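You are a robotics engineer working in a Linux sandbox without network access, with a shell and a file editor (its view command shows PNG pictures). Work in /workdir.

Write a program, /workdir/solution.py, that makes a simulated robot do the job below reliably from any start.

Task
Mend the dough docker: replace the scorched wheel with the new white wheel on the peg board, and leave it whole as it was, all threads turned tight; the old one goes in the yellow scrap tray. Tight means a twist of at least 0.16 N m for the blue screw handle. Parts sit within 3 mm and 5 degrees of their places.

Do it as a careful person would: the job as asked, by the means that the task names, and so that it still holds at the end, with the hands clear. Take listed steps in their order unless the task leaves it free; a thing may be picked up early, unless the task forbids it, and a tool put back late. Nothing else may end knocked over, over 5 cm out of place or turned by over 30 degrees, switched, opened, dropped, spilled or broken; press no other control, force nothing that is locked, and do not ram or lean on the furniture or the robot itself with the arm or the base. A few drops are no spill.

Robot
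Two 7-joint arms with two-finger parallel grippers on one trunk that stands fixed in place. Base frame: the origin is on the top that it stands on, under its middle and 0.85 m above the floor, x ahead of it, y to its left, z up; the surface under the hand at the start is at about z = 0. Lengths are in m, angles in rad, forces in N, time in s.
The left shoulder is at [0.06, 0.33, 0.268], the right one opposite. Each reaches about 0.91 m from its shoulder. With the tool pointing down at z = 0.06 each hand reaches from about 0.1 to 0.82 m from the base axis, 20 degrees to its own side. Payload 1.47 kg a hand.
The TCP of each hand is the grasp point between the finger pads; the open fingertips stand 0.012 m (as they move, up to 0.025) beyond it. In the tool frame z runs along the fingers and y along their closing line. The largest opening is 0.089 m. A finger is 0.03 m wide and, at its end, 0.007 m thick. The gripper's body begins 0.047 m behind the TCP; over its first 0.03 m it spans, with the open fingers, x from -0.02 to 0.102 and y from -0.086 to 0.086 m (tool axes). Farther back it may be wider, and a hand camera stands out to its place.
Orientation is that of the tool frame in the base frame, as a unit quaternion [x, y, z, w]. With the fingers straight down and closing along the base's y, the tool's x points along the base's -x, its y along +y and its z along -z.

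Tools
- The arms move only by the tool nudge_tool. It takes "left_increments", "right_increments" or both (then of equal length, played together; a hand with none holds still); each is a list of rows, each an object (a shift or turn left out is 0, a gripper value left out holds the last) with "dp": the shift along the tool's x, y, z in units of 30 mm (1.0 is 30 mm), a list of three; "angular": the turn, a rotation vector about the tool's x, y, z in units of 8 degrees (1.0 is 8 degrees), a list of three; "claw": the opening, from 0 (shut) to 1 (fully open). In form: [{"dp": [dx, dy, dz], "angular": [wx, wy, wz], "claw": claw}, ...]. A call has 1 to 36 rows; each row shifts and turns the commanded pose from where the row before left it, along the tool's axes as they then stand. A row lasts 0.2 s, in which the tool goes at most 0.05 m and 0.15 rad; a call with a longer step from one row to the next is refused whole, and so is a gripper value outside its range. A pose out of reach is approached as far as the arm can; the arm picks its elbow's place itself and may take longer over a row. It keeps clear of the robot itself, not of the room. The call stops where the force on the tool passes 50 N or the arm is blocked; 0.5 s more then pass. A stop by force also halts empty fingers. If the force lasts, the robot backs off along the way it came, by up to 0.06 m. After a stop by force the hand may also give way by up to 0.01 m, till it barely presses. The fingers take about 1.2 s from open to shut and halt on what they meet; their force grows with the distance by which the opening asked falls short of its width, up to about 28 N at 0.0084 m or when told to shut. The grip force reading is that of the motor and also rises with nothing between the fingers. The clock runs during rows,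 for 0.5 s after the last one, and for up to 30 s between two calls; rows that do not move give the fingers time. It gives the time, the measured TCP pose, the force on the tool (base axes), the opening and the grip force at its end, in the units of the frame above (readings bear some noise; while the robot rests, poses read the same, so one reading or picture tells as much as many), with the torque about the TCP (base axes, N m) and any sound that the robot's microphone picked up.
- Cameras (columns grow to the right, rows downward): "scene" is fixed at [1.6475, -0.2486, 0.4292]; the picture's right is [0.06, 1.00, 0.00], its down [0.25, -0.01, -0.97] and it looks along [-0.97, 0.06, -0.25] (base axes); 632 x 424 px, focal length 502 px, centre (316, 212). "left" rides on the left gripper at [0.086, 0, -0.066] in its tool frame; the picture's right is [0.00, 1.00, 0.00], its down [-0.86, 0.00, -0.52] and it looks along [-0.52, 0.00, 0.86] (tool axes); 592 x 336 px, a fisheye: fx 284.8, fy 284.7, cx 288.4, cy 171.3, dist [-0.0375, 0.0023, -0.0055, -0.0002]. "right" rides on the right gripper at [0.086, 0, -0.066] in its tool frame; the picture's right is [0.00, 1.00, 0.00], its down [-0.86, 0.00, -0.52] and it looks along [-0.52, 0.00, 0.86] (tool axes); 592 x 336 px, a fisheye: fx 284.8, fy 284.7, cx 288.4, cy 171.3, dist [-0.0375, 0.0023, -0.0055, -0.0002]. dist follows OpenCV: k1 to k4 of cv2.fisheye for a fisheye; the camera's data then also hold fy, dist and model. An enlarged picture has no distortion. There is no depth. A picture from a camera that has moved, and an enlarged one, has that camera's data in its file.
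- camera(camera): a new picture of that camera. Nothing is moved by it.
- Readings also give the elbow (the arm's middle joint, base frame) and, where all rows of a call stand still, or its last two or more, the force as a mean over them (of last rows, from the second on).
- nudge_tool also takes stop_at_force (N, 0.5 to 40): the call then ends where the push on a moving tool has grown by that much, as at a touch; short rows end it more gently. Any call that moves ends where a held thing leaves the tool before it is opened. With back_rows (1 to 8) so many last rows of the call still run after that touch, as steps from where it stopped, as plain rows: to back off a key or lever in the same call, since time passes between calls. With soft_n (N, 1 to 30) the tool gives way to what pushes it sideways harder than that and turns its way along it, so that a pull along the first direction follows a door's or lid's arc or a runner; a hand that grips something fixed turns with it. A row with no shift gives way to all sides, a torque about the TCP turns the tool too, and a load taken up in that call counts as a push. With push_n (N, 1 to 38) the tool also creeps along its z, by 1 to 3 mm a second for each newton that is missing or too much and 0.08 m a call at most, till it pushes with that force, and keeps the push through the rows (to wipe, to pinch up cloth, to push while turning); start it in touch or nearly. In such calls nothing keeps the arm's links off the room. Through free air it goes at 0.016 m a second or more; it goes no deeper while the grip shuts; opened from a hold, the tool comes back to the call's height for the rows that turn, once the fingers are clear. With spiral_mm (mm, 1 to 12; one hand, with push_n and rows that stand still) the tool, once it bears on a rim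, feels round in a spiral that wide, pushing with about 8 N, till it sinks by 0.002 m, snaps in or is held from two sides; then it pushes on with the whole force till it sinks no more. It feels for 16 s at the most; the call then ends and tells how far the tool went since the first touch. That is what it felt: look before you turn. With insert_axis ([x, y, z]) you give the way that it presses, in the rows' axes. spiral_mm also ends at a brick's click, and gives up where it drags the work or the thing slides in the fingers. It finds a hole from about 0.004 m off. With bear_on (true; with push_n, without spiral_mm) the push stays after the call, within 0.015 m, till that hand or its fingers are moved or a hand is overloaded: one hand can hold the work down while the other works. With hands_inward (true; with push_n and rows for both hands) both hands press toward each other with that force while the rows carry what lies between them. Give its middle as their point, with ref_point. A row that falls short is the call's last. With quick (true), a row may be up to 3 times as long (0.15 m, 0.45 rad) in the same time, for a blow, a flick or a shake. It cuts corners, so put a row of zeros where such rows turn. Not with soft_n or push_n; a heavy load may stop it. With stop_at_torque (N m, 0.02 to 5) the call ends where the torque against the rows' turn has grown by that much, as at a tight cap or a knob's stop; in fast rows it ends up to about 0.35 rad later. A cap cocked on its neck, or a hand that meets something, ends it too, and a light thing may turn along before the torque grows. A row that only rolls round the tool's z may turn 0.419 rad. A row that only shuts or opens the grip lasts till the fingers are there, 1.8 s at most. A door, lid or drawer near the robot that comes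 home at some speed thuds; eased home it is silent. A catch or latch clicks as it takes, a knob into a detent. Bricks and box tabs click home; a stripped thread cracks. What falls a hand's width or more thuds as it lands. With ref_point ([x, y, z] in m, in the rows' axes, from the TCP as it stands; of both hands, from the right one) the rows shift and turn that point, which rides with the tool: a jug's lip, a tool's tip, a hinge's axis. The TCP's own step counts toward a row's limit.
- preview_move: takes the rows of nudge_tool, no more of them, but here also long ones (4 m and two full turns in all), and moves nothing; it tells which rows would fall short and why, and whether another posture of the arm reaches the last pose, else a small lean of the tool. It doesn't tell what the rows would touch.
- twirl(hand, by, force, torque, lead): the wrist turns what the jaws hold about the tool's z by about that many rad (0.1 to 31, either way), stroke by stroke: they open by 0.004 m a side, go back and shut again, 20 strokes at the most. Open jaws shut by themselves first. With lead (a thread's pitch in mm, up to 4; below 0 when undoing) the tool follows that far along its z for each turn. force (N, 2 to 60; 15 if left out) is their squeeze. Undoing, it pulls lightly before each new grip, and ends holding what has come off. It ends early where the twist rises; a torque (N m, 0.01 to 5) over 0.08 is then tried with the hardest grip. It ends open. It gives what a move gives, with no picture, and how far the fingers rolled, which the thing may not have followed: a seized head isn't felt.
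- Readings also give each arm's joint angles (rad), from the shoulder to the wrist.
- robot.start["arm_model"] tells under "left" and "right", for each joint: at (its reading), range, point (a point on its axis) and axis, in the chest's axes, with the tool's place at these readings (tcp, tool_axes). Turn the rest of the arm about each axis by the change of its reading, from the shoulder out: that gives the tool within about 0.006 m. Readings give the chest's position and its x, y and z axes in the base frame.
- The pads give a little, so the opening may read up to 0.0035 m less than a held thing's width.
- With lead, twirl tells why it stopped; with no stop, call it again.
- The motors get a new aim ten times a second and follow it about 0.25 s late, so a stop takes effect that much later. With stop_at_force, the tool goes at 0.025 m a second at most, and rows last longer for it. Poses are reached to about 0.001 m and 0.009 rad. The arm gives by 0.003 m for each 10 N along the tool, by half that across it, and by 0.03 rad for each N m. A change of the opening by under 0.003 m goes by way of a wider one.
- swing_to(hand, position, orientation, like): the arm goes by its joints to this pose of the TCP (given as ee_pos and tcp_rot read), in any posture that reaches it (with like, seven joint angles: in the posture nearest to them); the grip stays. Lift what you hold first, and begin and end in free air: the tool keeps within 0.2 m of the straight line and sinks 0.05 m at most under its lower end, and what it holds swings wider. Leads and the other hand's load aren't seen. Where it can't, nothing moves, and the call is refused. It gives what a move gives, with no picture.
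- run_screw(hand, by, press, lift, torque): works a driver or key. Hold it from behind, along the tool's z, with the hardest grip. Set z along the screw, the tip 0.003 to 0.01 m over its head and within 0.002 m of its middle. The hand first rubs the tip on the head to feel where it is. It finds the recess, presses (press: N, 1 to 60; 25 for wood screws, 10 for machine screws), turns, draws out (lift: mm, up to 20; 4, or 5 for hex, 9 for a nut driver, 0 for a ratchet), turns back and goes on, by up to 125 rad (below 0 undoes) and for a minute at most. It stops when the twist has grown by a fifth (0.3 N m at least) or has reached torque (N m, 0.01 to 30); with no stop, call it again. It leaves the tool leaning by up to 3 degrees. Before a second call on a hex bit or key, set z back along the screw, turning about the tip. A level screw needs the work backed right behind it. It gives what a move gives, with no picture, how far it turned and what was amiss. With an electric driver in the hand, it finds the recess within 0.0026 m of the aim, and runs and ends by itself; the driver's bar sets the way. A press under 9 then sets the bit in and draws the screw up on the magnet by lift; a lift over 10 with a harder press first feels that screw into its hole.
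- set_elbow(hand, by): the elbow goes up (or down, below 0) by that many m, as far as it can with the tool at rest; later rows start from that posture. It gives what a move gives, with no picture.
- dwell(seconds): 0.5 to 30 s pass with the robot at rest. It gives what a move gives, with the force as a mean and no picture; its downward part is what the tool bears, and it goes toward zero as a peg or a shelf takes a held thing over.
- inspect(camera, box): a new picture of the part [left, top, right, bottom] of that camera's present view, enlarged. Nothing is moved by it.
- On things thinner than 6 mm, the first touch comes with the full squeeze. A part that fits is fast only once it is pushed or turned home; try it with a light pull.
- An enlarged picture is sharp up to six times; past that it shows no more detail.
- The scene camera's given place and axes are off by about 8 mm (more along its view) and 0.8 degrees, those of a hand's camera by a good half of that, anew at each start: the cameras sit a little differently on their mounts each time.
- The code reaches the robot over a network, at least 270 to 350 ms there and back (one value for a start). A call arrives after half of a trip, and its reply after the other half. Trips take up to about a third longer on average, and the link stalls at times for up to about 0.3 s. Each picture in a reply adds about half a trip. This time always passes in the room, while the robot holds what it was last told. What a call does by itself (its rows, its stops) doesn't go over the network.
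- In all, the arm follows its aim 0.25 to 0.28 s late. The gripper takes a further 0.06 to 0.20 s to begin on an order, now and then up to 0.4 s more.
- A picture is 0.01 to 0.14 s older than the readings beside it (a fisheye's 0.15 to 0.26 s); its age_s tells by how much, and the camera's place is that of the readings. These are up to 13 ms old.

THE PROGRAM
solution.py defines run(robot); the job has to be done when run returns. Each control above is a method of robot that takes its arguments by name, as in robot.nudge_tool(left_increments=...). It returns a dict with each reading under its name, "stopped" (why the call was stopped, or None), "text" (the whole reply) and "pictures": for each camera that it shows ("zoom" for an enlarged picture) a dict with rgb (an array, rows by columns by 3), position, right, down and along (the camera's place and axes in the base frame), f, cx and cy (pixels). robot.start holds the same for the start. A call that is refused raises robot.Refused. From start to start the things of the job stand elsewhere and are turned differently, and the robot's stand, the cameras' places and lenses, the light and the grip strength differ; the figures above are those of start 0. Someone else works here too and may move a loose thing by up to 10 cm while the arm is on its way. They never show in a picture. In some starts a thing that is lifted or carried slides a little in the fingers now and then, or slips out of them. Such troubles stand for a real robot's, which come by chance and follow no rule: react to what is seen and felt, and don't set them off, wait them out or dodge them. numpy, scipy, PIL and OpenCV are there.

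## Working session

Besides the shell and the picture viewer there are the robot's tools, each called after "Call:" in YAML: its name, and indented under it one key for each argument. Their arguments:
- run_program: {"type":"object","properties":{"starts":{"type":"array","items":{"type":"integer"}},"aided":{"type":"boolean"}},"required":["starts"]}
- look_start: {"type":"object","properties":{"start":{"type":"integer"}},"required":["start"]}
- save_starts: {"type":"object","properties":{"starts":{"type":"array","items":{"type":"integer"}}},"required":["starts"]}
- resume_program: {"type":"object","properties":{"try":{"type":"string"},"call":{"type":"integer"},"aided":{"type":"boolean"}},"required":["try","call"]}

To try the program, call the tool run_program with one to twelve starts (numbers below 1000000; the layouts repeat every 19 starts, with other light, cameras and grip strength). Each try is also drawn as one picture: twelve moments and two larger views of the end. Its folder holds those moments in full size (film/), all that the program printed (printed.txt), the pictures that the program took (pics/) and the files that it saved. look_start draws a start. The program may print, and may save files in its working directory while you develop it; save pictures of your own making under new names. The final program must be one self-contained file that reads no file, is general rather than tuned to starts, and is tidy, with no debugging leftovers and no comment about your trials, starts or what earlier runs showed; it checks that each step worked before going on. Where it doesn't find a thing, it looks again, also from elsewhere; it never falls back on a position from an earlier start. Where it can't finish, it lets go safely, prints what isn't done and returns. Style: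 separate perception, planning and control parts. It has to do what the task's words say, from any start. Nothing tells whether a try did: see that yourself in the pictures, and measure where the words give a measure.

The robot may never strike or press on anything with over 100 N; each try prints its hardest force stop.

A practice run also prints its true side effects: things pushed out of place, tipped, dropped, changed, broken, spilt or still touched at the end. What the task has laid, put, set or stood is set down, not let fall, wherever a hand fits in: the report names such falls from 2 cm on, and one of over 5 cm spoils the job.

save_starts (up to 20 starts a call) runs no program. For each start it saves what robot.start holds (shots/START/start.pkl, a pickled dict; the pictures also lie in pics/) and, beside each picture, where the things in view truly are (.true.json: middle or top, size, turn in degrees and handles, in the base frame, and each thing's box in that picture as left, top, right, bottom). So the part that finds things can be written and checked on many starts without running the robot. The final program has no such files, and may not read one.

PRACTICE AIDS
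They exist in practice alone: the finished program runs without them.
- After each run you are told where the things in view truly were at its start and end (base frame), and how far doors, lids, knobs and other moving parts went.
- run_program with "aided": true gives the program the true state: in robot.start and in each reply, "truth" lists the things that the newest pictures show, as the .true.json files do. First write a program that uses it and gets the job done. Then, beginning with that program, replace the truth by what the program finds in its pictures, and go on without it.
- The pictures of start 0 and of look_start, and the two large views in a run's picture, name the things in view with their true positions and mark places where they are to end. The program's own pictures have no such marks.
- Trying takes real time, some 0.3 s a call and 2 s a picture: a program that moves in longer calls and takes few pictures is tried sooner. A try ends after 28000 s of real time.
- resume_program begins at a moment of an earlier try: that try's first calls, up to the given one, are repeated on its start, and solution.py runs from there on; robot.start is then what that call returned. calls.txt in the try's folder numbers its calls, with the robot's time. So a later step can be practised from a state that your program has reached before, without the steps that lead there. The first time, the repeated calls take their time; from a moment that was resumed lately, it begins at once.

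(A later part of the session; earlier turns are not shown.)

View /workdir/tmp/a.png

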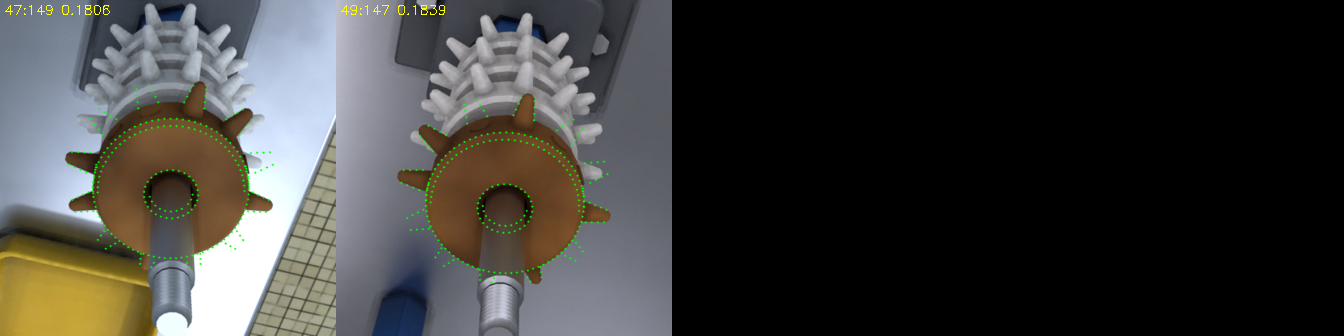

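```bash
cd /workdir; ls; ls dev dev/src tmp | head -100; wc -l dev/src/*.py; cat dev/build.sh
```

```text
dev
pics
runs
shots
solution.py
start0
tmp
dev:
P.py
base.py
build.sh
ctl0.py
e1.py
e2.py
e3.py
e4.py
e5.py
inject.py
lg.sh
mock.py
mont.py
show.py
src
t1.py
t10.py
t11.py
t12.py
t2.py
t3.py
t4.py
t5.py
t6.py
t7.py
t8.py
t9.py
wrap.py

dev/src:
a_model.py
b_perception.py
c_planning.py
d_control.py
e_job.py

tmp:
a.png
a.txt
b.png
b.txt
cmp.py
dbg.py
dbg2.py
ed.py
err.pkl
exp_012.py
geo.py
hole.py
hole2.py
m.png
m.py
m0.png
m1.png
m1.txt
m2.png
m2.txt
new.pkl
old.pkl
rec.py
reg.py
src_010
src_014
t13.py
t13.txt
t20.py
t21.py
  259 dev/src/a_model.py
  483 dev/src/b_perception.py
  395 dev/src/c_planning.py
  340 dev/src/d_control.py
  370 dev/src/e_job.py
 1847 total
#!/bin/bash
# build.sh [extra files...]: no argument gives the final file
cd /workdir; cat dev/src/[a-e]_*.py "$@" > solution.py; python3 -m py_compile solution.py && rm -rf __pycache__; wc -l solution.py
awk 'length>120{print FILENAME": "FNR": "length}' dev/src/*.py
```

```bash
cd /workdir; cat dev/src/a_model.py dev/src/b_perception.py
```

```text
"""Mend the dough docker: swap its scorched wheel for the new one on the peg board.

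The file has five parts: the model of the things, perception, planning, control, and the job that joins them.
Lengths are in m, angles in rad, forces in N; places are in the robot's base frame unless said otherwise.
"""
import itertools
import math
from collections import namedtuple
from dataclasses import dataclass, field, replace

import cv2
import numpy as np
from scipy import ndimage
from scipy.spatial.transform import Rotation

# ======================================================================================================================
# Model: geometry, the docker's parts and the hand
# ======================================================================================================================

DEG = math.pi / 180
TURN = 2 * math.pi
UP = np.array([0.0, 0.0, 1.0])


class Failure(Exception):
    """The job cannot go on."""


class Trouble(Exception):
    """A step has not worked, but may on another try."""


class Lost(Trouble):
    """A part is not in the hand, or not where it was thought to be."""


def rotation(vector):
    return Rotation.from_rotvec(vector).as_matrix()


def wrap(angle, period=TURN):
    return (angle + period / 2) % period - period / 2


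def unit(vectors):
    return vectors / (np.linalg.norm(vectors, axis=-1, keepdims=True) + 1e-12)


def heading(vector):
    return math.atan2(vector[1], vector[0])


def level_distance(a, b):
    return np.linalg.norm(np.asarray(a)[..., :2] - np.asarray(b)[..., :2], axis=-1)


def at_height(point, z):
    return np.array([point[0], point[1], z])


def circle(radius, z, count):
    angles = np.arange(count) * TURN / count
    return np.column_stack([radius * np.cos(angles), radius * np.sin(angles), np.full(count, z)])


def square_grid(half, step):
    ticks = np.arange(-round(half / step), round(half / step) + 1) * step
    return np.array([[x, y, 0.0] for x in ticks for y in ticks])


class Pose:
    """A rigid frame: its origin p and its axes, the columns of R."""

    def __init__(self, p, R):
        self.p, self.R = np.array(p, float), R

    @staticmethod
    def upright(p, yaw=0.0):
        return Pose(p, rotation(yaw * UP))

    @staticmethod
    def on_side(p, axis_heading):
        return Pose(p, rotation(axis_heading * UP) @ rotation([0, TURN / 4, 0]) @ rotation(TURN / 4 * UP))

    def __matmul__(self, other):
        return Pose(self.apply(other.p), self.R @ other.R)

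    def apply(self, points):
        return points @ self.R.T + self.p

    def local(self, points):
        return (points - self.p) @ self.R

    def inverse(self):
        return Pose(-self.p @ self.R, self.R.T)

    def nudged(self, change, axes):
        """The frame shifted by change[:3] and turned about its origin by change[3:], both along the given axes."""
        return Pose(self.p + axes @ change[:3], rotation(axes @ change[3:]) @ self.R)

    @property
    def yaw(self):
        return heading(self.R[:, 0])

    @property
    def tilt(self):
        return math.acos(min(1.0, abs(self.R[2, 2])))


Colour = namedtuple('Colour', 'hue spread palest deepest')
GREY = Colour(0, 180, 0.0, 0.27)
RED = Colour(3, 14, 0.28, 1.0)
BROWN = Colour(28, 11, 0.4, 1.0)
YELLOW = Colour(46, 10, 0.6, 1.0)
BLUE = Colour(218, 22, 0.34, 1.0)
SPIKES = 12
SPIKE_ROOT, SPIKE_END = 0.003, 0.0014
TRAY_BEND, TRAY_SLOPE = 0.012, 0.007


@dataclass(frozen=True)
class Shape:
    """A kind of thing. Its frame lies in its middle, z along its bore; intact is the share left of its outline."""
    name: str
    radius: float
    height: float
    bore: float = 0.0
    chamfer: float = 0.001
    sides: int = 36
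    spike_tip: float = 0.0
    colour: tuple = GREY
    length: float = 0.0
    intact: float = 1.0

    @property
    def period(self):
        """The turn about its axis after which it looks the same; 0 for a round thing."""
        if self.length:
            return TURN / 2
        return TURN / SPIKES if self.spike_tip else TURN / self.sides if self.sides < 12 else 0.0

    @property
    def reach(self):
        return max(self.radius, self.spike_tip, math.hypot(self.radius, self.length / 2))

    @property
    def width(self):
        """What the jaws measure across it."""
        return 2 * self.reach * math.cos(self.period / 2)

    @property
    def corners(self):
        """The corners of its convex body, spikes left out."""
        top, edge = self.height / 2, self.chamfer
        if self.length:
            bends = itertools.product(*[(TRAY_BEND - v, v - TRAY_BEND) for v in (self.length / 2, self.radius)], [0])
            return np.vstack([circle(r, z, 16) + bend for bend in bends
                              for r, z in ((TRAY_BEND, top - edge), (TRAY_BEND - TRAY_SLOPE, -top))])
        profile = [(self.radius - edge, top), (self.radius, top - edge)]
        return np.vstack([circle(r, sign * z, self.sides) for r, z in profile for sign in (1, -1)])


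HANDLE = Shape('handle', radius=0.015, height=0.074, sides=6, colour=BLUE)
COLLAR = Shape('collar', radius=0.017, height=0.012, bore=0.0056)
SPACER = Shape('spacer', radius=0.013, height=0.012, bore=0.0056, colour=RED)
WHEEL = Shape('white wheel', radius=0.020, height=0.0138, bore=0.0056, chamfer=0.0013, spike_tip=0.028)
SCORCHED = replace(WHEEL, name='scorched wheel', colour=BROWN, intact=0.7)
TRAY = Shape('scrap tray', radius=0.05, length=0.12, height=0.025, colour=YELLOW)

# The docker stands upright in its holder. The stack is listed from the top, as far down as the fingers reach.
HANDLE_HEIGHT = 0.2665
SHOULDER, STUD_TOP = 0.2295, 0.243
STACK = ((COLLAR, 0.221), (WHEEL, 0.2081), (SPACER, 0.1952), (WHEEL, 0.1823))
THREAD_PITCH = 0.00125
THREAD_TURNS = 6
PEG_HEIGHT = 0.027
TRAY_FLOOR = 0.004


@dataclass(eq=False)
class Part:
    """A part of the docker: where it was last seen or put, its seat, and the yaws at which the fingers snagged."""
    shape: Shape
    pose: Pose
    seat: Pose = None
    loose: bool = False
    spikes: np.ndarray = field(default_factory=lambda: np.arange(SPIKES))
    snags: tuple = ()

    @property
    def name(self):
        return self.shape.name

    @property
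    def fallen(self):
        return self.pose.tilt > 8 * DEG

    def come_to_rest(self, floor):
        """Takes the pose that it falls into when it is let go on a level surface."""
        if self.pose.tilt > 60 * DEG:
            self.pose = Pose.on_side(at_height(self.pose.p, floor + self.shape.width / 2), heading(self.pose.R[:, 2]))
        else:
            self.pose = Pose.upright(at_height(self.pose.p, floor + self.shape.height / 2), self.pose.yaw)


@dataclass(frozen=True, eq=False)
class Stance:
    """A pose of the tool with a level closing line. At pitch 0 it points down; more pitch lowers the camera's side."""
    p: np.ndarray
    yaw: float
    pitch: float = 0.0

    @staticmethod
    def of(pose):
        return Stance(pose.p, wrap(heading(pose.R[:, 1]) - TURN / 4), math.atan2(-pose.R[2, 0], -pose.R[2, 2]))

    @staticmethod
    def holding(point, in_tool, yaw, pitch=0.0):
        """The stance that brings a point of the tool's frame to the given point."""
        return Stance(point - Stance(point, yaw, pitch).pose.R @ in_tool, yaw, pitch)

    @property
    def pose(self):
        return Pose(self.p, rotation(self.yaw * UP) @ rotation([0, math.pi - self.pitch, 0]))

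    def raised(self, by):
        return Stance(self.p + by * UP, self.yaw, self.pitch)

    def toward(self, other, share):
        return Stance(self.p + share * (other.p - self.p), self.yaw + share * (other.yaw - self.yaw),
                      self.pitch + share * (other.pitch - self.pitch))


WIDEST = 0.089
PAD = 0.015


def fingertip(opening):
    """How far the fingertips stand beyond the TCP: they swing on links as they close."""
    return math.sqrt(0.055 ** 2 - (opening / 2 - 0.009) ** 2) - 0.03


def box_points(*sides):
    return np.array(list(itertools.product(*[np.linspace(a, b, 2 + int((b - a) / 0.025)) for a, b in sides])))


def finger_points(opening):
    tip, inside = fingertip(opening), opening / 2
    steps = ((tip - 0.016, tip, 0.008), (tip - 0.034, tip - 0.016, 0.016), (-0.075, tip - 0.04, 0.041))
    finger = np.vstack([box_points((-PAD, PAD), (inside, inside + thick), (back, front))
                        for back, front, thick in steps])
    return np.vstack([finger, finger * [1, -1, 1]])


GRIPPER_POINTS = np.vstack([box_points((-0.038, 0.038), (-0.055, 0.055), (-0.16, -0.075)),
                            box_points((-0.055, -0.038), (-0.02, 0.02), (-0.14, -0.09))])
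CAMERA_POINTS = np.vstack([box_points((0.07, 0.102), (-0.025, 0.025), (-0.077, -0.047)),
                           box_points((0.06, 0.112), (-0.025, 0.025), (-0.11, -0.08))])
BODY_POINTS = np.vstack([GRIPPER_POINTS, CAMERA_POINTS] + [circle(0.05, z, 12) for z in (-0.19, -0.24, -0.29)])


# ======================================================================================================================
# Perception: pictures in, poses out
# ======================================================================================================================

Sighting = namedtuple('Sighting', 'pose quality')
FAINT, FAIR, CLEAR, SURE = 0.33, 0.45, 0.6, 0.7
MOUNT_SLACK = np.array([0.005] * 3 + [0.5 * DEG] * 3)


class Camera:
    """A lens at a given pose. The error is that of the given pose: three shifts and three turns in its own axes."""

    def __init__(self, picture, error, given=None):
        self.lens = picture
        self.size = np.array(np.shape(picture['rgb'])[1::-1])
        axes = np.column_stack([picture[k] for k in ('right', 'down', 'along')])
        self.given = given or Pose(picture['position'], axes)
        self.correct(error)

    def correct(self, error):
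        self.error = error
        self.camera = self.given.nudged(error, self.given.R)

    def pixels(self, points):
        lens = self.lens
        x, y, z = np.moveaxis(self.camera.local(points), -1, 0)
        if lens.get('model') == 'fisheye':
            off_axis = np.hypot(x, y) + 1e-12
            angle = np.minimum(np.arctan2(off_axis, z), 1.35)
            scale = angle * np.polyval([*lens['dist'][::-1], 1.0], angle ** 2) / off_axis
        else:
            scale = 1 / np.maximum(z, 1e-6)
        return np.stack([lens['cx'] + lens['f'] * x * scale, lens['cy'] + lens.get('fy', lens['f']) * y * scale], -1)

    def shows(self, points, margin=3):
        uv = self.pixels(points)
        ahead = unit(self.camera.local(points))[..., 2] > math.cos(62 * DEG)
        return ahead & np.all((uv > margin) & (uv < self.size - margin), axis=-1)

    def density(self, point):
        """Pixels to the metre at that point."""
        across = unit(np.cross(point - self.camera.p, self.camera.R[:, 1]))
        return np.linalg.norm(self.pixels(point + 0.001 * across) - self.pixels(point)) / 0.001

    def box_round(self, shape, pose, margin):
        """A square of the picture that holds the thing and a margin round it."""
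        uv = self.pixels(pose.apply(np.vstack([shape.corners, circle(shape.reach, 0.0, 12)])))
        half = int(np.clip(np.ptp(uv, axis=0).max() / 2 + margin * self.density(pose.p), 30, self.size.min() // 2))
        middle = np.clip((uv.min(0) + uv.max(0)) / 2, half, self.size - half).astype(int)
        return [int(v) for v in (*(middle - half), *(middle + half))]


class View(Camera):
    """A picture with its camera."""

    def __init__(self, picture, error):
        super().__init__(picture, error)
        self.rgb = np.asarray(picture['rgb'], np.float32)
        self._smooth, self._grain = {}, {}

    def smooth(self, sigma):
        sigma = round(max(0.6, sigma), 1)
        if sigma not in self._smooth:
            self._smooth[sigma] = cv2.GaussianBlur(self.rgb, (0, 0), sigma)
        return self._smooth[sigma]

    def colours(self, points):
        return sample(self.smooth(1.0), self.pixels(points))

    def grain(self, sigma):
        """Edge strength from 0 to 1 with the doubled angle of the edge's normal, as one complex picture."""
        sigma = round(max(0.6, sigma) * 2) / 2
        if sigma not in self._grain:
            image = self.smooth(sigma)
            slope = (np.gradient(image, axis=1) + 1j * np.gradient(image, axis=0)) * max(1.0, sigma)
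            self._grain[sigma] = (slope ** 2).mean(2) / ((abs(slope) ** 2).mean(2) + faint(image.mean(2)) ** 2)
        return self._grain[sigma]


def faint(brightness):
    """The slope, in grey levels a pixel, below which a change is grain or shading and no edge."""
    return 1.2 + 0.012 * brightness


def sample(image, uv):
    where = [uv[..., 1], uv[..., 0]]
    return np.stack([ndimage.map_coordinates(image[..., k], where, order=1, mode='nearest') for k in range(3)], -1)


def has_colour(rgb, colour):
    hsv = cv2.cvtColor(np.float32(rgb).reshape(-1, 1, 3), cv2.COLOR_RGB2HSV).reshape(np.shape(rgb))
    return ((abs(wrap(hsv[..., 0] - colour.hue, 360)) <= colour.spread) & (hsv[..., 1] >= colour.palest)
            & (hsv[..., 1] <= colour.deepest) & (hsv[..., 2] > 14))


def strung(corners, spacing):
    """Evenly spaced points on a closed polygon, and its direction at each."""
    loop = np.vstack([corners, corners[:1]])
    sides = np.diff(loop, axis=0)
    marks = np.concatenate([[0], np.cumsum(np.linalg.norm(sides, axis=1))])
    along = np.arange(spacing / 2, marks[-1], spacing)
    side = np.searchsorted(marks, along) - 1
    directions = unit(sides[side])
    return loop[side] + directions * (along - marks[side])[:, None], directions


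def contour(corners, eye):
    """Those corners of a convex body that bound it as seen from the eye, in order."""
    along = unit(corners.mean(0) - eye)
    across = unit(np.cross(along, np.eye(3)[np.argmin(abs(along))]))
    rays = corners - eye
    flat = rays @ np.column_stack([across, np.cross(along, across)]) / (rays @ along)[:, None]
    return corners[cv2.convexHull(np.float32(flat), returnPoints=False).ravel()]


def behind_hub(shape, points, eye):
    probes = points[:, None] + unit(eye - points)[:, None] * np.linspace(0.001, 0.03, 20)[:, None]
    inside = (np.hypot(probes[..., 0], probes[..., 1]) < shape.radius) & (abs(probes[..., 2]) < shape.height / 2)
    return inside.any(1)


def spike_edges(shape, eye):
    """Points on the flanks of a wheel's spikes that the hub doesn't hide, their directions and their spike's number."""
    outward = circle(1.0, 0.0, SPIKES)
    aside = unit(np.cross(outward, eye - outward * shape.radius))
    root = np.array([outward * shape.radius + sign * SPIKE_ROOT * aside for sign in (1, -1)])
    end = np.array([outward * shape.spike_tip + sign * SPIKE_END * aside for sign in (1, -1)])
    shares = np.linspace(0.25, 0.85, 4)[:, None, None, None]
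    points = root + shares * (end - root)
    directions = np.broadcast_to(unit(end - root), points.shape).reshape(-1, 3)
    numbers = np.broadcast_to(np.arange(SPIKES), points.shape[:-1]).ravel()
< truncated lines 393-461 >
...)
    profiles = np.mean([sample(view.smooth(sigma), lines + k * aside) for k in (-1, 0, 1)], axis=0)
    slopes = np.sqrt((np.gradient(profiles, 0.5, axis=1) ** 2).mean(2))
    before, here, after = slopes[:, :-2], slopes[:, 1:-1], slopes[:, 2:]
    peaks = (here >= before) & (here > after) & (here > faint(profiles.mean((1, 2)))[:, None])
    merit = peaks * np.sqrt(here) * np.exp(-(steps[1:-1] / span) ** 2)
    best = (np.arange(len(points)), merit.argmax(1))
    found = (merit[best] > 0) & view.shows(pose.apply(points))
    bend = np.minimum(before[best] - 2 * here[best] + after[best], -1e-6)
    offsets = steps[1:-1][best[1]] + 0.25 * (before[best] - after[best]) / bend
    return points[found], normals[found], (uv + normals * offsets[:, None])[found]


def align(views, shape, start, slack, axes=np.eye(3), calibrate=False, starts=None):
    """Fits a thing's outline to the edges in the views.

    The slack tells how far the pose may stray from the start: three shifts and three turns along the axes. With
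    calibrate, the error of the views' camera is fitted too, and starts tell where each view seems to show the thing.
    """
    spread = np.concatenate([slack, MOUNT_SLACK * calibrate])
    free = np.flatnonzero(spread)
    state, first_error = np.zeros(12), views[0].error

    def posed(values):
        if calibrate:
            for view in views:
                view.correct(first_error + values[6:] * spread[6:])
        return start.nudged(values[:6] * spread[:6], axes)

    def misses(values):
        pose = posed(values)
        return np.concatenate([((view.pixels(pose.apply(points)) - edges) * normals).sum(1) / density
                               for view, density, (points, normals, edges) in zip(views, densities, matches)])

    densities = [view.density(start.p) for view in views]
    fineness = max(0.00012, 0.35 / min(densities))
    for reach in (0.0015, 0.0015, 0.001, 0.0007, 0.0005, 0.0004):
        seen = starts or [posed(state)] * len(views)
        matches = [edge_matches(view, shape, pose, reach) for view, pose in zip(views, seen)]
        for sweep in range(3):
            miss = misses(state)
            slopes = np.column_stack([(misses(state + 1e-4 * np.eye(12)[k]) - miss) / 1e-4 for k in free])
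            tolerance = 0.01 if starts and sweep < 2 else max(fineness, reach / 3)
            weights = 0.2 / (fineness ** 2 * (1 + (miss / tolerance) ** 2) ** 2)
            state[free] -= np.linalg.solve(slopes.T @ (slopes * weights[:, None]) + np.eye(len(free)),
                                           slopes.T @ (miss * weights) + state[free])
        starts = None
    pose = posed(state)
    return Sighting(pose, min(likeness(view, shape, pose) for view in views))


def likeness(view, shape, pose):
    """How well the picture shows the thing's outline in that pose: 1 at best, about 0 by chance."""
    uv, normals = traced(view, pose, *outline(shape, pose.local(view.camera.p), fine=False))
    return float(agreement(view, uv, normals, 0.0003 * view.density(pose.p)).mean()) / shape.intact


def sightings(view, shape, guesses, half, slack, axes=np.eye(3), places=3, tries=2):
    """Seeks a thing up to half from each guess, in the plane of the first two axes; gives the best finds first."""
    step = min(0.0025, max(0.001, shape.reach / 25, 1.3 / view.density(guesses[0].p)))
    tile = min(half, 0.02)
    shifts = square_grid(tile, step) @ axes.T
    rough = []
    for offset in square_grid(half - tile, 2 * tile) @ axes.T:
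        probes = guesses[0].p + offset + square_grid(tile + shape.reach, 0.004) @ axes.T
        if half == tile or worth_a_look(view, shape, probes):
            rough += [best_shift(view, shape, Pose(guess.p + offset, guess.R), shifts, step) for guess in guesses]
    rough = sorted((found for found in rough if found.quality > 0.15), key=lambda found: -found.quality)
    chosen = []
    for found in rough:
        if len(chosen) < places * tries and sum(level_distance(found.pose.p, c.pose.p) < 0.02 for c in chosen) < tries:
            chosen.append(found)
    return sorted((align([view], shape, found.pose, slack, axes) for found in chosen), key=lambda f: -f.quality)


def worth_a_look(view, shape, probes):
    probes = probes[view.shows(probes)]
    column, row = np.rint(view.pixels(probes)).astype(int).T
    return (len(probes) > 0 and np.count_nonzero(abs(view.grain(1.0)[row, column]) > 0.6) > 3
            and np.count_nonzero(has_colour(view.smooth(1.0)[row, column], shape.colour)) > 6)


def upright_guesses(view, shape, point):
    step = np.clip(6 / view.density(point), 0.0014, 0.0035) / shape.reach
    count = max(1, round(shape.period / (0.1 if shape.length else step)))
    return [Pose.upright(point, shape.period * k / count) for k in range(count)]


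def fallen_guesses(shape, point):
    """The poses of a ring that stands on its rim, or of the handle on its side, on the table at that point."""
    count = round(math.pi * max(shape.height / 2, shape.reach) / 0.0035)
    return [Pose.on_side(at_height(point, shape.width / 2), math.pi * k / count) for k in range(count)]


def shows_hole(view, shape, pose):
    """Has the face that a thing turns to the camera a hole in its middle?"""
    face = math.copysign(shape.height / 2, pose.local(view.camera.p)[2])
    middle = np.vstack([circle(radius, face, 24) for radius in np.arange(0.001, 0.0075, 0.0005)])
    dark, bright = np.percentile(view.colours(pose.apply(middle)).sum(1) + 15, [5, 95])
    return bright > 1.38 * dark


def with_hole_down(view, pose):
    """The handle's pose with z toward its closed end, where the camera sees one of its ends."""
    eye = pose.local(view.camera.p)
    sees_end = abs(eye[2]) - HANDLE.height / 2 > 0.1 * np.linalg.norm(eye)
    if sees_end and shows_hole(view, HANDLE, pose) == (eye[2] > 0):
        return Pose(pose.p, pose.R @ rotation([math.pi, 0, 0]))
    return pose


def best_of(found, otherwise):
    return found[0] if found else Sighting(otherwise, 0.0)


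def see_upright(view, shape, point, half, height_slack=0.002):
    """Things of that shape that stand or lie flat about as high as the point and up to half from it."""
    slack = [0.004, 0.004, height_slack, 0, 0, 0.1 * bool(shape.period)]
    return sightings(view, shape, upright_guesses(view, shape, point), half, slack)


def see_fallen(view, shape, point, half):
    return sightings(view, shape, fallen_guesses(shape, point), half, [0.004, 0.004, 0.002, 0, 0, 0.1])


def see_on_spindle(view, shape, axis, low, high):
    """The thing on the upright axis, between two heights; a fit that strays from the axis counts less."""
    slack, found = [0.001, 0.001, 0.002, 0, 0, 0.1 * bool(shape.period)], []
    for heights in np.array_split(np.arange(low, high + 0.001, 0.002), max(1, round((high - low) / 0.006))):
        guesses = [guess for z in heights for guess in upright_guesses(view, shape, at_height(axis, z))]
        found += sightings(view, shape, guesses, 0.002, slack, tries=4)
    return max(found, key=lambda sighting: sighting.quality - 60 * max(0.0015, level_distance(sighting.pose.p, axis)),
               default=Sighting(guesses[0], 0.0))


def see_again(view, part, half, axis):
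    """A part close to where it was, in that one of its like poses which is nearest to the old one."""
    shape, old = part.shape, part.pose
    if part.fallen:
        return see_near(view, shape, old, half, 0.0)
    if part.loose:
        new, quality = best_of(see_upright(view, shape, old.p, half, 0.0007), old)
    else:
        new, quality = see_on_spindle(view, shape, axis, old.p[2] - 0.002, old.p[2] + 0.002)
    return Sighting(Pose.upright(new.p, old.yaw + wrap(new.yaw - old.yaw, shape.period or TURN)), quality)


def see_dropped(view, shape, point, half):
    """Things of that shape that lie or stand on the table, or on a peg; the best finds first."""
    found = [] if shape.spike_tip else see_fallen(view, shape, point, half)
    for height in [shape.height / 2] + [PEG_HEIGHT] * (shape is WHEEL):
        found += see_upright(view, shape, at_height(point, height), half)
    return sorted(found, key=lambda sighting: -sighting.quality)


def sight_axes(view, point):
    """Two axes across the line of sight to the point, and that line."""
    sight = unit(point - view.camera.p)
    across = unit(np.cross(sight, view.camera.R[:, 1]))
    return np.column_stack([across, np.cross(sight, across), sight])


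def see_near(view, shape, pose, half=0.004, depth=0.003):
    """The thing close to a pose, or a sighting of no quality."""
    axes = sight_axes(view, pose.p)
    turns = [rotation(pose.R[:, 2] * shape.period * k / 6) for k in (range(-3, 3) if shape.period else [0])]
    guesses = [Pose(pose.p + axes[:, 2] * d, turn @ pose.R) for turn in turns
               for d in np.linspace(-depth, depth, 1 + 2 * round(depth / 0.003))]
    return best_of(sightings(view, shape, guesses, half, [0.003] * 3 + [0.03] * 3, axes, places=2), pose)


def attitudes(shape, step):
    """Turns of a thing, about a step apart, in which it may have come to rest."""
    tilts = np.arange(TURN / 4, 55 * DEG, -step) if shape is HANDLE else np.linspace(0, TURN / 4, round(1 + 1.6 / step))
    spins = np.arange(0, shape.period or 0.1, (0.0035 if shape.spike_tip else 0.008) / shape.reach)
    return [rotation(way * UP) @ rotation([0, tilt, 0]) @ rotation(spin * UP) for tilt in tilts for spin in spins
            for way in np.linspace(0, TURN, math.ceil(0.01 + TURN * math.sin(tilt) / step), endpoint=False)]


def see_any_way(view, shape, point, half):
    """A thing in a close view, be it flat, on its side, leaning or on top of something low."""
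    plain = best_of(see_dropped(view, shape, point, half), Pose.upright(point))
    if plain.quality > SURE + 0.07:
        return plain
    axes = sight_axes(view, point)
    places = [point + axes[:, 2] * (z - point[2]) / axes[2, 2] for z in (0.011, 0.019, 0.027)]
    guesses = [Pose(p, turn) for turn in attitudes(shape, 0.13 if shape is HANDLE else 0.22) for p in places]
    odd = best_of(sightings(view, shape, guesses, half, [0.004] * 3 + [0.1] * 3, axes, places=1, tries=8), plain.pose)
    return odd if odd.quality > plain.quality + 0.08 else plain


def see_in_hand(view, shape, tool, expected):
    """The pose, in the tool's frame, of a thing between the pads, where it can only slide and swing."""
    sight = unit(expected.p - tool.local(view.camera.p))
    axes = tool.R @ np.column_stack([np.cross([0, 1, 0], sight), [0, 1, 0], sight])
    pose, best = tool @ expected, Sighting(tool @ expected, 0.0)
    for slide, swing in ((0.003, 0), (0.012, 4)):
        guesses = [pose.nudged(np.array([0, 0, d, 0, k * 0.003 / shape.reach, 0]), axes)
                   for d in np.arange(-slide, slide + 0.001, 0.003) for k in np.arange(-swing, swing + 0.1, 0.5)]
        found = sightings(view, shape, guesses, slide, [0.003, 0.001, 0.003, 0.02, 0.05, 0.02], axes, places=2)
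        best = max([best] + found, key=lambda sighting: sighting.quality)
        if best.quality > CLEAR:
            break
    return Sighting(tool.inverse() @ best.pose, best.quality)


def calibrated(views, shape, pose, slack):
    """Fits the error of the views' camera, and the thing's pose within the slack, from a rough pose."""
    seen = [see_near(view, shape, pose, half=0.02, depth=0.021) for view in views]
    kept = [(view, found.pose) for view, found in zip(views, seen) if found.quality > FAIR]
    if len(kept) < 0.7 * len(views):
        return Sighting(pose, 0.0), views[0].error
    first = kept[0][1].yaw if slack[5] else pose.yaw
    starts = [Pose.upright(found.p, first + wrap(found.yaw - first, shape.period or TURN)) for _, found in kept]
    views = [view for view, _ in kept]
    return align(views, shape, Pose.upright(pose.p, first), slack, calibrate=True, starts=starts), views[0].error


def spikes_present(view, shape, pose):
    """The numbers of those spikes of a coloured wheel that are still there."""
    outward = circle(1.0, 0.0, SPIKES)
    tips = np.array([outward * r for r in np.linspace(shape.spike_tip - 0.003, shape.spike_tip - 0.001, 3)])
    coloured = has_colour(view.colours(pose.apply(tips)), shape.colour).mean(0) > 0.5
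    return np.flatnonzero(coloured & ~behind_hub(shape, tips[1], pose.local(view.camera.p)))


def looks_bare(view, points):
    """Which of these points of the table the picture shows as plain steel."""
    sharp, soft = view.smooth(0.8).mean(2), view.smooth(2.5).mean(2)
    plain = (abs(sharp - soft) < 2.5 + 0.02 * soft) & (soft > 30) & has_colour(view.smooth(1.0), GREY)
    bare = view.shows(points)
    column, row = np.rint(view.pixels(points[bare])).astype(int).T
    bare[bare.copy()] = ndimage.binary_erosion(plain)[row, column]
    return bare


def is_bare_round(view, place, screens):
    """Is the table bare round a place, as far as the camera sees past the screens, each given by its corners?"""
    hidden = np.zeros(view.rgb.shape[:2], np.uint8)
    for corners in screens:
        cv2.fillConvexPoly(hidden, cv2.convexHull(np.int32(view.pixels(corners))), 1)
    points = place + square_grid(0.035, 0.005)
    points = points[view.shows(points)]
    column, row = np.rint(view.pixels(points)).astype(int).T
    seen = ~ndimage.binary_dilation(hidden, iterations=8)[row, column]
    return np.count_nonzero(seen & ~looks_bare(view, points)) < 8 + 0.1 * np.count_nonzero(seen)


class TableMap:
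    """Where the table top has been seen bare."""
    STEP = 0.005

    def __init__(self):
        x, y = np.meshgrid(np.arange(0.0, 0.9, self.STEP), np.arange(-0.6, 0.6, self.STEP), indexing='ij')
        self.points = np.stack([x, y, np.zeros_like(x)], -1)
        self.bare = np.zeros(x.shape, bool)

    def add(self, view):
        bare = looks_bare(view, self.points)
        patches, count = ndimage.label(ndimage.binary_erosion(bare, iterations=3))
        if count:
            widest = patches == 1 + np.argmax(np.bincount(patches.ravel())[1:])
            self.bare |= ndimage.binary_dilation(widest, iterations=4) & bare

    def block(self, point, radius):
        self.bare &= level_distance(self.points, point) > radius

    def extent(self):
        """The table's outline as far as it is known: the hull of what has been seen bare."""
        table = np.zeros(self.bare.shape, np.uint8)
        if self.bare.any():
            cv2.fillConvexPoly(table, cv2.convexHull(cv2.findNonZero(np.uint8(self.bare))), 1)
        return table > 0

    def holds(self, point):
        return bool(np.any(level_distance(self.points[self.extent()], point) < 0.08))

    def open_places(self):
        """Bare points a centimetre apart, how far each is from anything else, and how far from the table's edge."""
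        room, inland = (ndimage.distance_transform_edt(area)[::2, ::2] * self.STEP
                        for area in (self.bare, self.extent()))
        return self.points[::2, ::2][room > 0], room[room > 0], inland[room > 0]
```

```bash
cd /workdir; sed -n 128,210p dev/src/b_perception.py
```

```text
    root = np.array([outward * shape.radius + sign * SPIKE_ROOT * aside for sign in (1, -1)])
    end = np.array([outward * shape.spike_tip + sign * SPIKE_END * aside for sign in (1, -1)])
    shares = np.linspace(0.25, 0.85, 4)[:, None, None, None]
    points = root + shares * (end - root)
    directions = np.broadcast_to(unit(end - root), points.shape).reshape(-1, 3)
    numbers = np.broadcast_to(np.arange(SPIKES), points.shape[:-1]).ravel()
    seen = ~behind_hub(shape, points.reshape(-1, 3), eye)
    return points.reshape(-1, 3)[seen], directions[seen], numbers[seen]


def outline(shape, eye, fine):
    """Points on the edges that a thing shows to the eye and their directions, all in the thing's frame."""
    spacing = 0.004 if shape.length else 0.0015
    face = math.copysign(shape.height / 2, eye[2])
    below = face - math.copysign(shape.chamfer, face)
    edges = [strung(contour(shape.corners, eye), spacing)]
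    if shape.spike_tip:
        points, directions = edges[0]
        near_face = points[:, 2] * face > 0
        edges = [(points[near_face], directions[near_face]), spike_edges(shape, eye)[:2]]
    if shape.bore and abs(eye[2] - face) > 0.25 * np.linalg.norm(eye):
        edges.append(strung(circle(shape.bore + shape.chamfer, face, 36), spacing))
        rims = [(shape.radius - shape.chamfer, face, 1)]
        if fine:
            rims += [(shape.radius, below, 1), (shape.bore, below, -1)]
        for radius, z, side in rims:
            points, directions = strung(circle(radius, z, 36), spacing)
            seen = side * (points[:, :2] @ eye[:2]) > 0
            edges.append((points[seen], directions[seen]))
    return np.vstack([e[0] for e in edges]), np.vstack([e[1] for e in edges])


def skin(shape, eye):
    """Points of a thing that show its own colour to the eye, in its frame."""
    if shape.bore and abs(eye[2]) > 0.4 * np.linalg.norm(eye):
        return circle((shape.radius + shape.bore) / 2, math.copysign(shape.height / 2, eye[2]), 12)
    return 0.6 * strung(contour(shape.corners, eye), shape.reach / 2)[0]


def traced(view, pose, points, directions):
    """Where edge points of a thing lie in the picture, and the edge's normal there."""
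    uv = view.pixels(pose.apply(points))
    along = unit(view.pixels(pose.apply(points + 1e-4 * directions)) - uv)
    return uv, along @ np.array([[0.0, 1.0], [-1.0, 0.0]])


def agreement(view, uv, normals, sigma):
    """For each point, from -1 to 1: has the picture an edge there that runs the right way?"""
    grain = view.grain(sigma)
    column, row = (np.clip(np.rint(uv[..., k]).astype(int), 0, grain.shape[1 - k] - 1) for k in (0, 1))
    return (grain[row, column] * (normals[:, 0] - 1j * normals[:, 1]) ** 2).real


def best_shift(view, shape, pose, shifts, step):
    """Slides the thing's outline over the picture; gives the best of the shifted poses that has the right colour."""
    eye = pose.local(view.camera.p)
    offsets = (view.pixels(pose.p + shifts) - view.pixels(pose.p))[:, None]
    coloured = has_colour(sample(view.smooth(1.0), view.pixels(pose.apply(skin(shape, eye))) + offsets), shape.colour)
    likely = np.flatnonzero((coloured.mean(1) > 0.5) & view.shows(pose.p + shifts))
    if not len(likely):
        return Sighting(pose, 0.0)
    uv, normals = traced(view, pose, *outline(shape, eye, fine=False))
    scores = agreement(view, uv + offsets[likely], normals, 0.5 * step * view.density(pose.p)).mean(1)
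    return Sighting(Pose(pose.p + shifts[likely[scores.argmax()]], pose.R), scores.max())


def edge_matches(view, shape, pose, reach):
    """Seeks each outline point's edge along its normal, within reach; gives points, normals and the edges' pixels."""
    density = view.density(pose.p)
    points, directions = outline(shape, pose.local(view.camera.p), fine=density > 4000)
    uv, normals = traced(view, pose, points, directions)
    span, sigma = max(1.5, reach * density), max(0.7, 0.00012 * density)
    steps = np.arange(-math.ceil(span * 2) - 2, math.ceil(span * 2) + 3) / 2
    lines = uv[:, None] + normals[:, None] * steps[:, None]
    aside = normals[:, None, ::-1] * [1, -1] * max(1.0, 0.0004 * density)
    profiles = np.mean([sample(view.smooth(sigma), lines + k * aside) for k in (-1, 0, 1)], axis=0)
    slopes = np.sqrt((np.gradient(profiles, 0.5, axis=1) ** 2).mean(2))
    before, here, after = slopes[:, :-2], slopes[:, 1:-1], slopes[:, 2:]
    peaks = (here >= before) & (here > after) & (here > faint(profiles.mean((1, 2)))[:, None])
    merit = peaks * np.sqrt(here) * np.exp(-(steps[1:-1] / span) ** 2)
    best = (np.arange(len(points)), merit.argmax(1))
    found = (merit[best] > 0) & view.shows(pose.apply(points))
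    bend = np.minimum(before[best] - 2 * here[best] + after[best], -1e-6)
```

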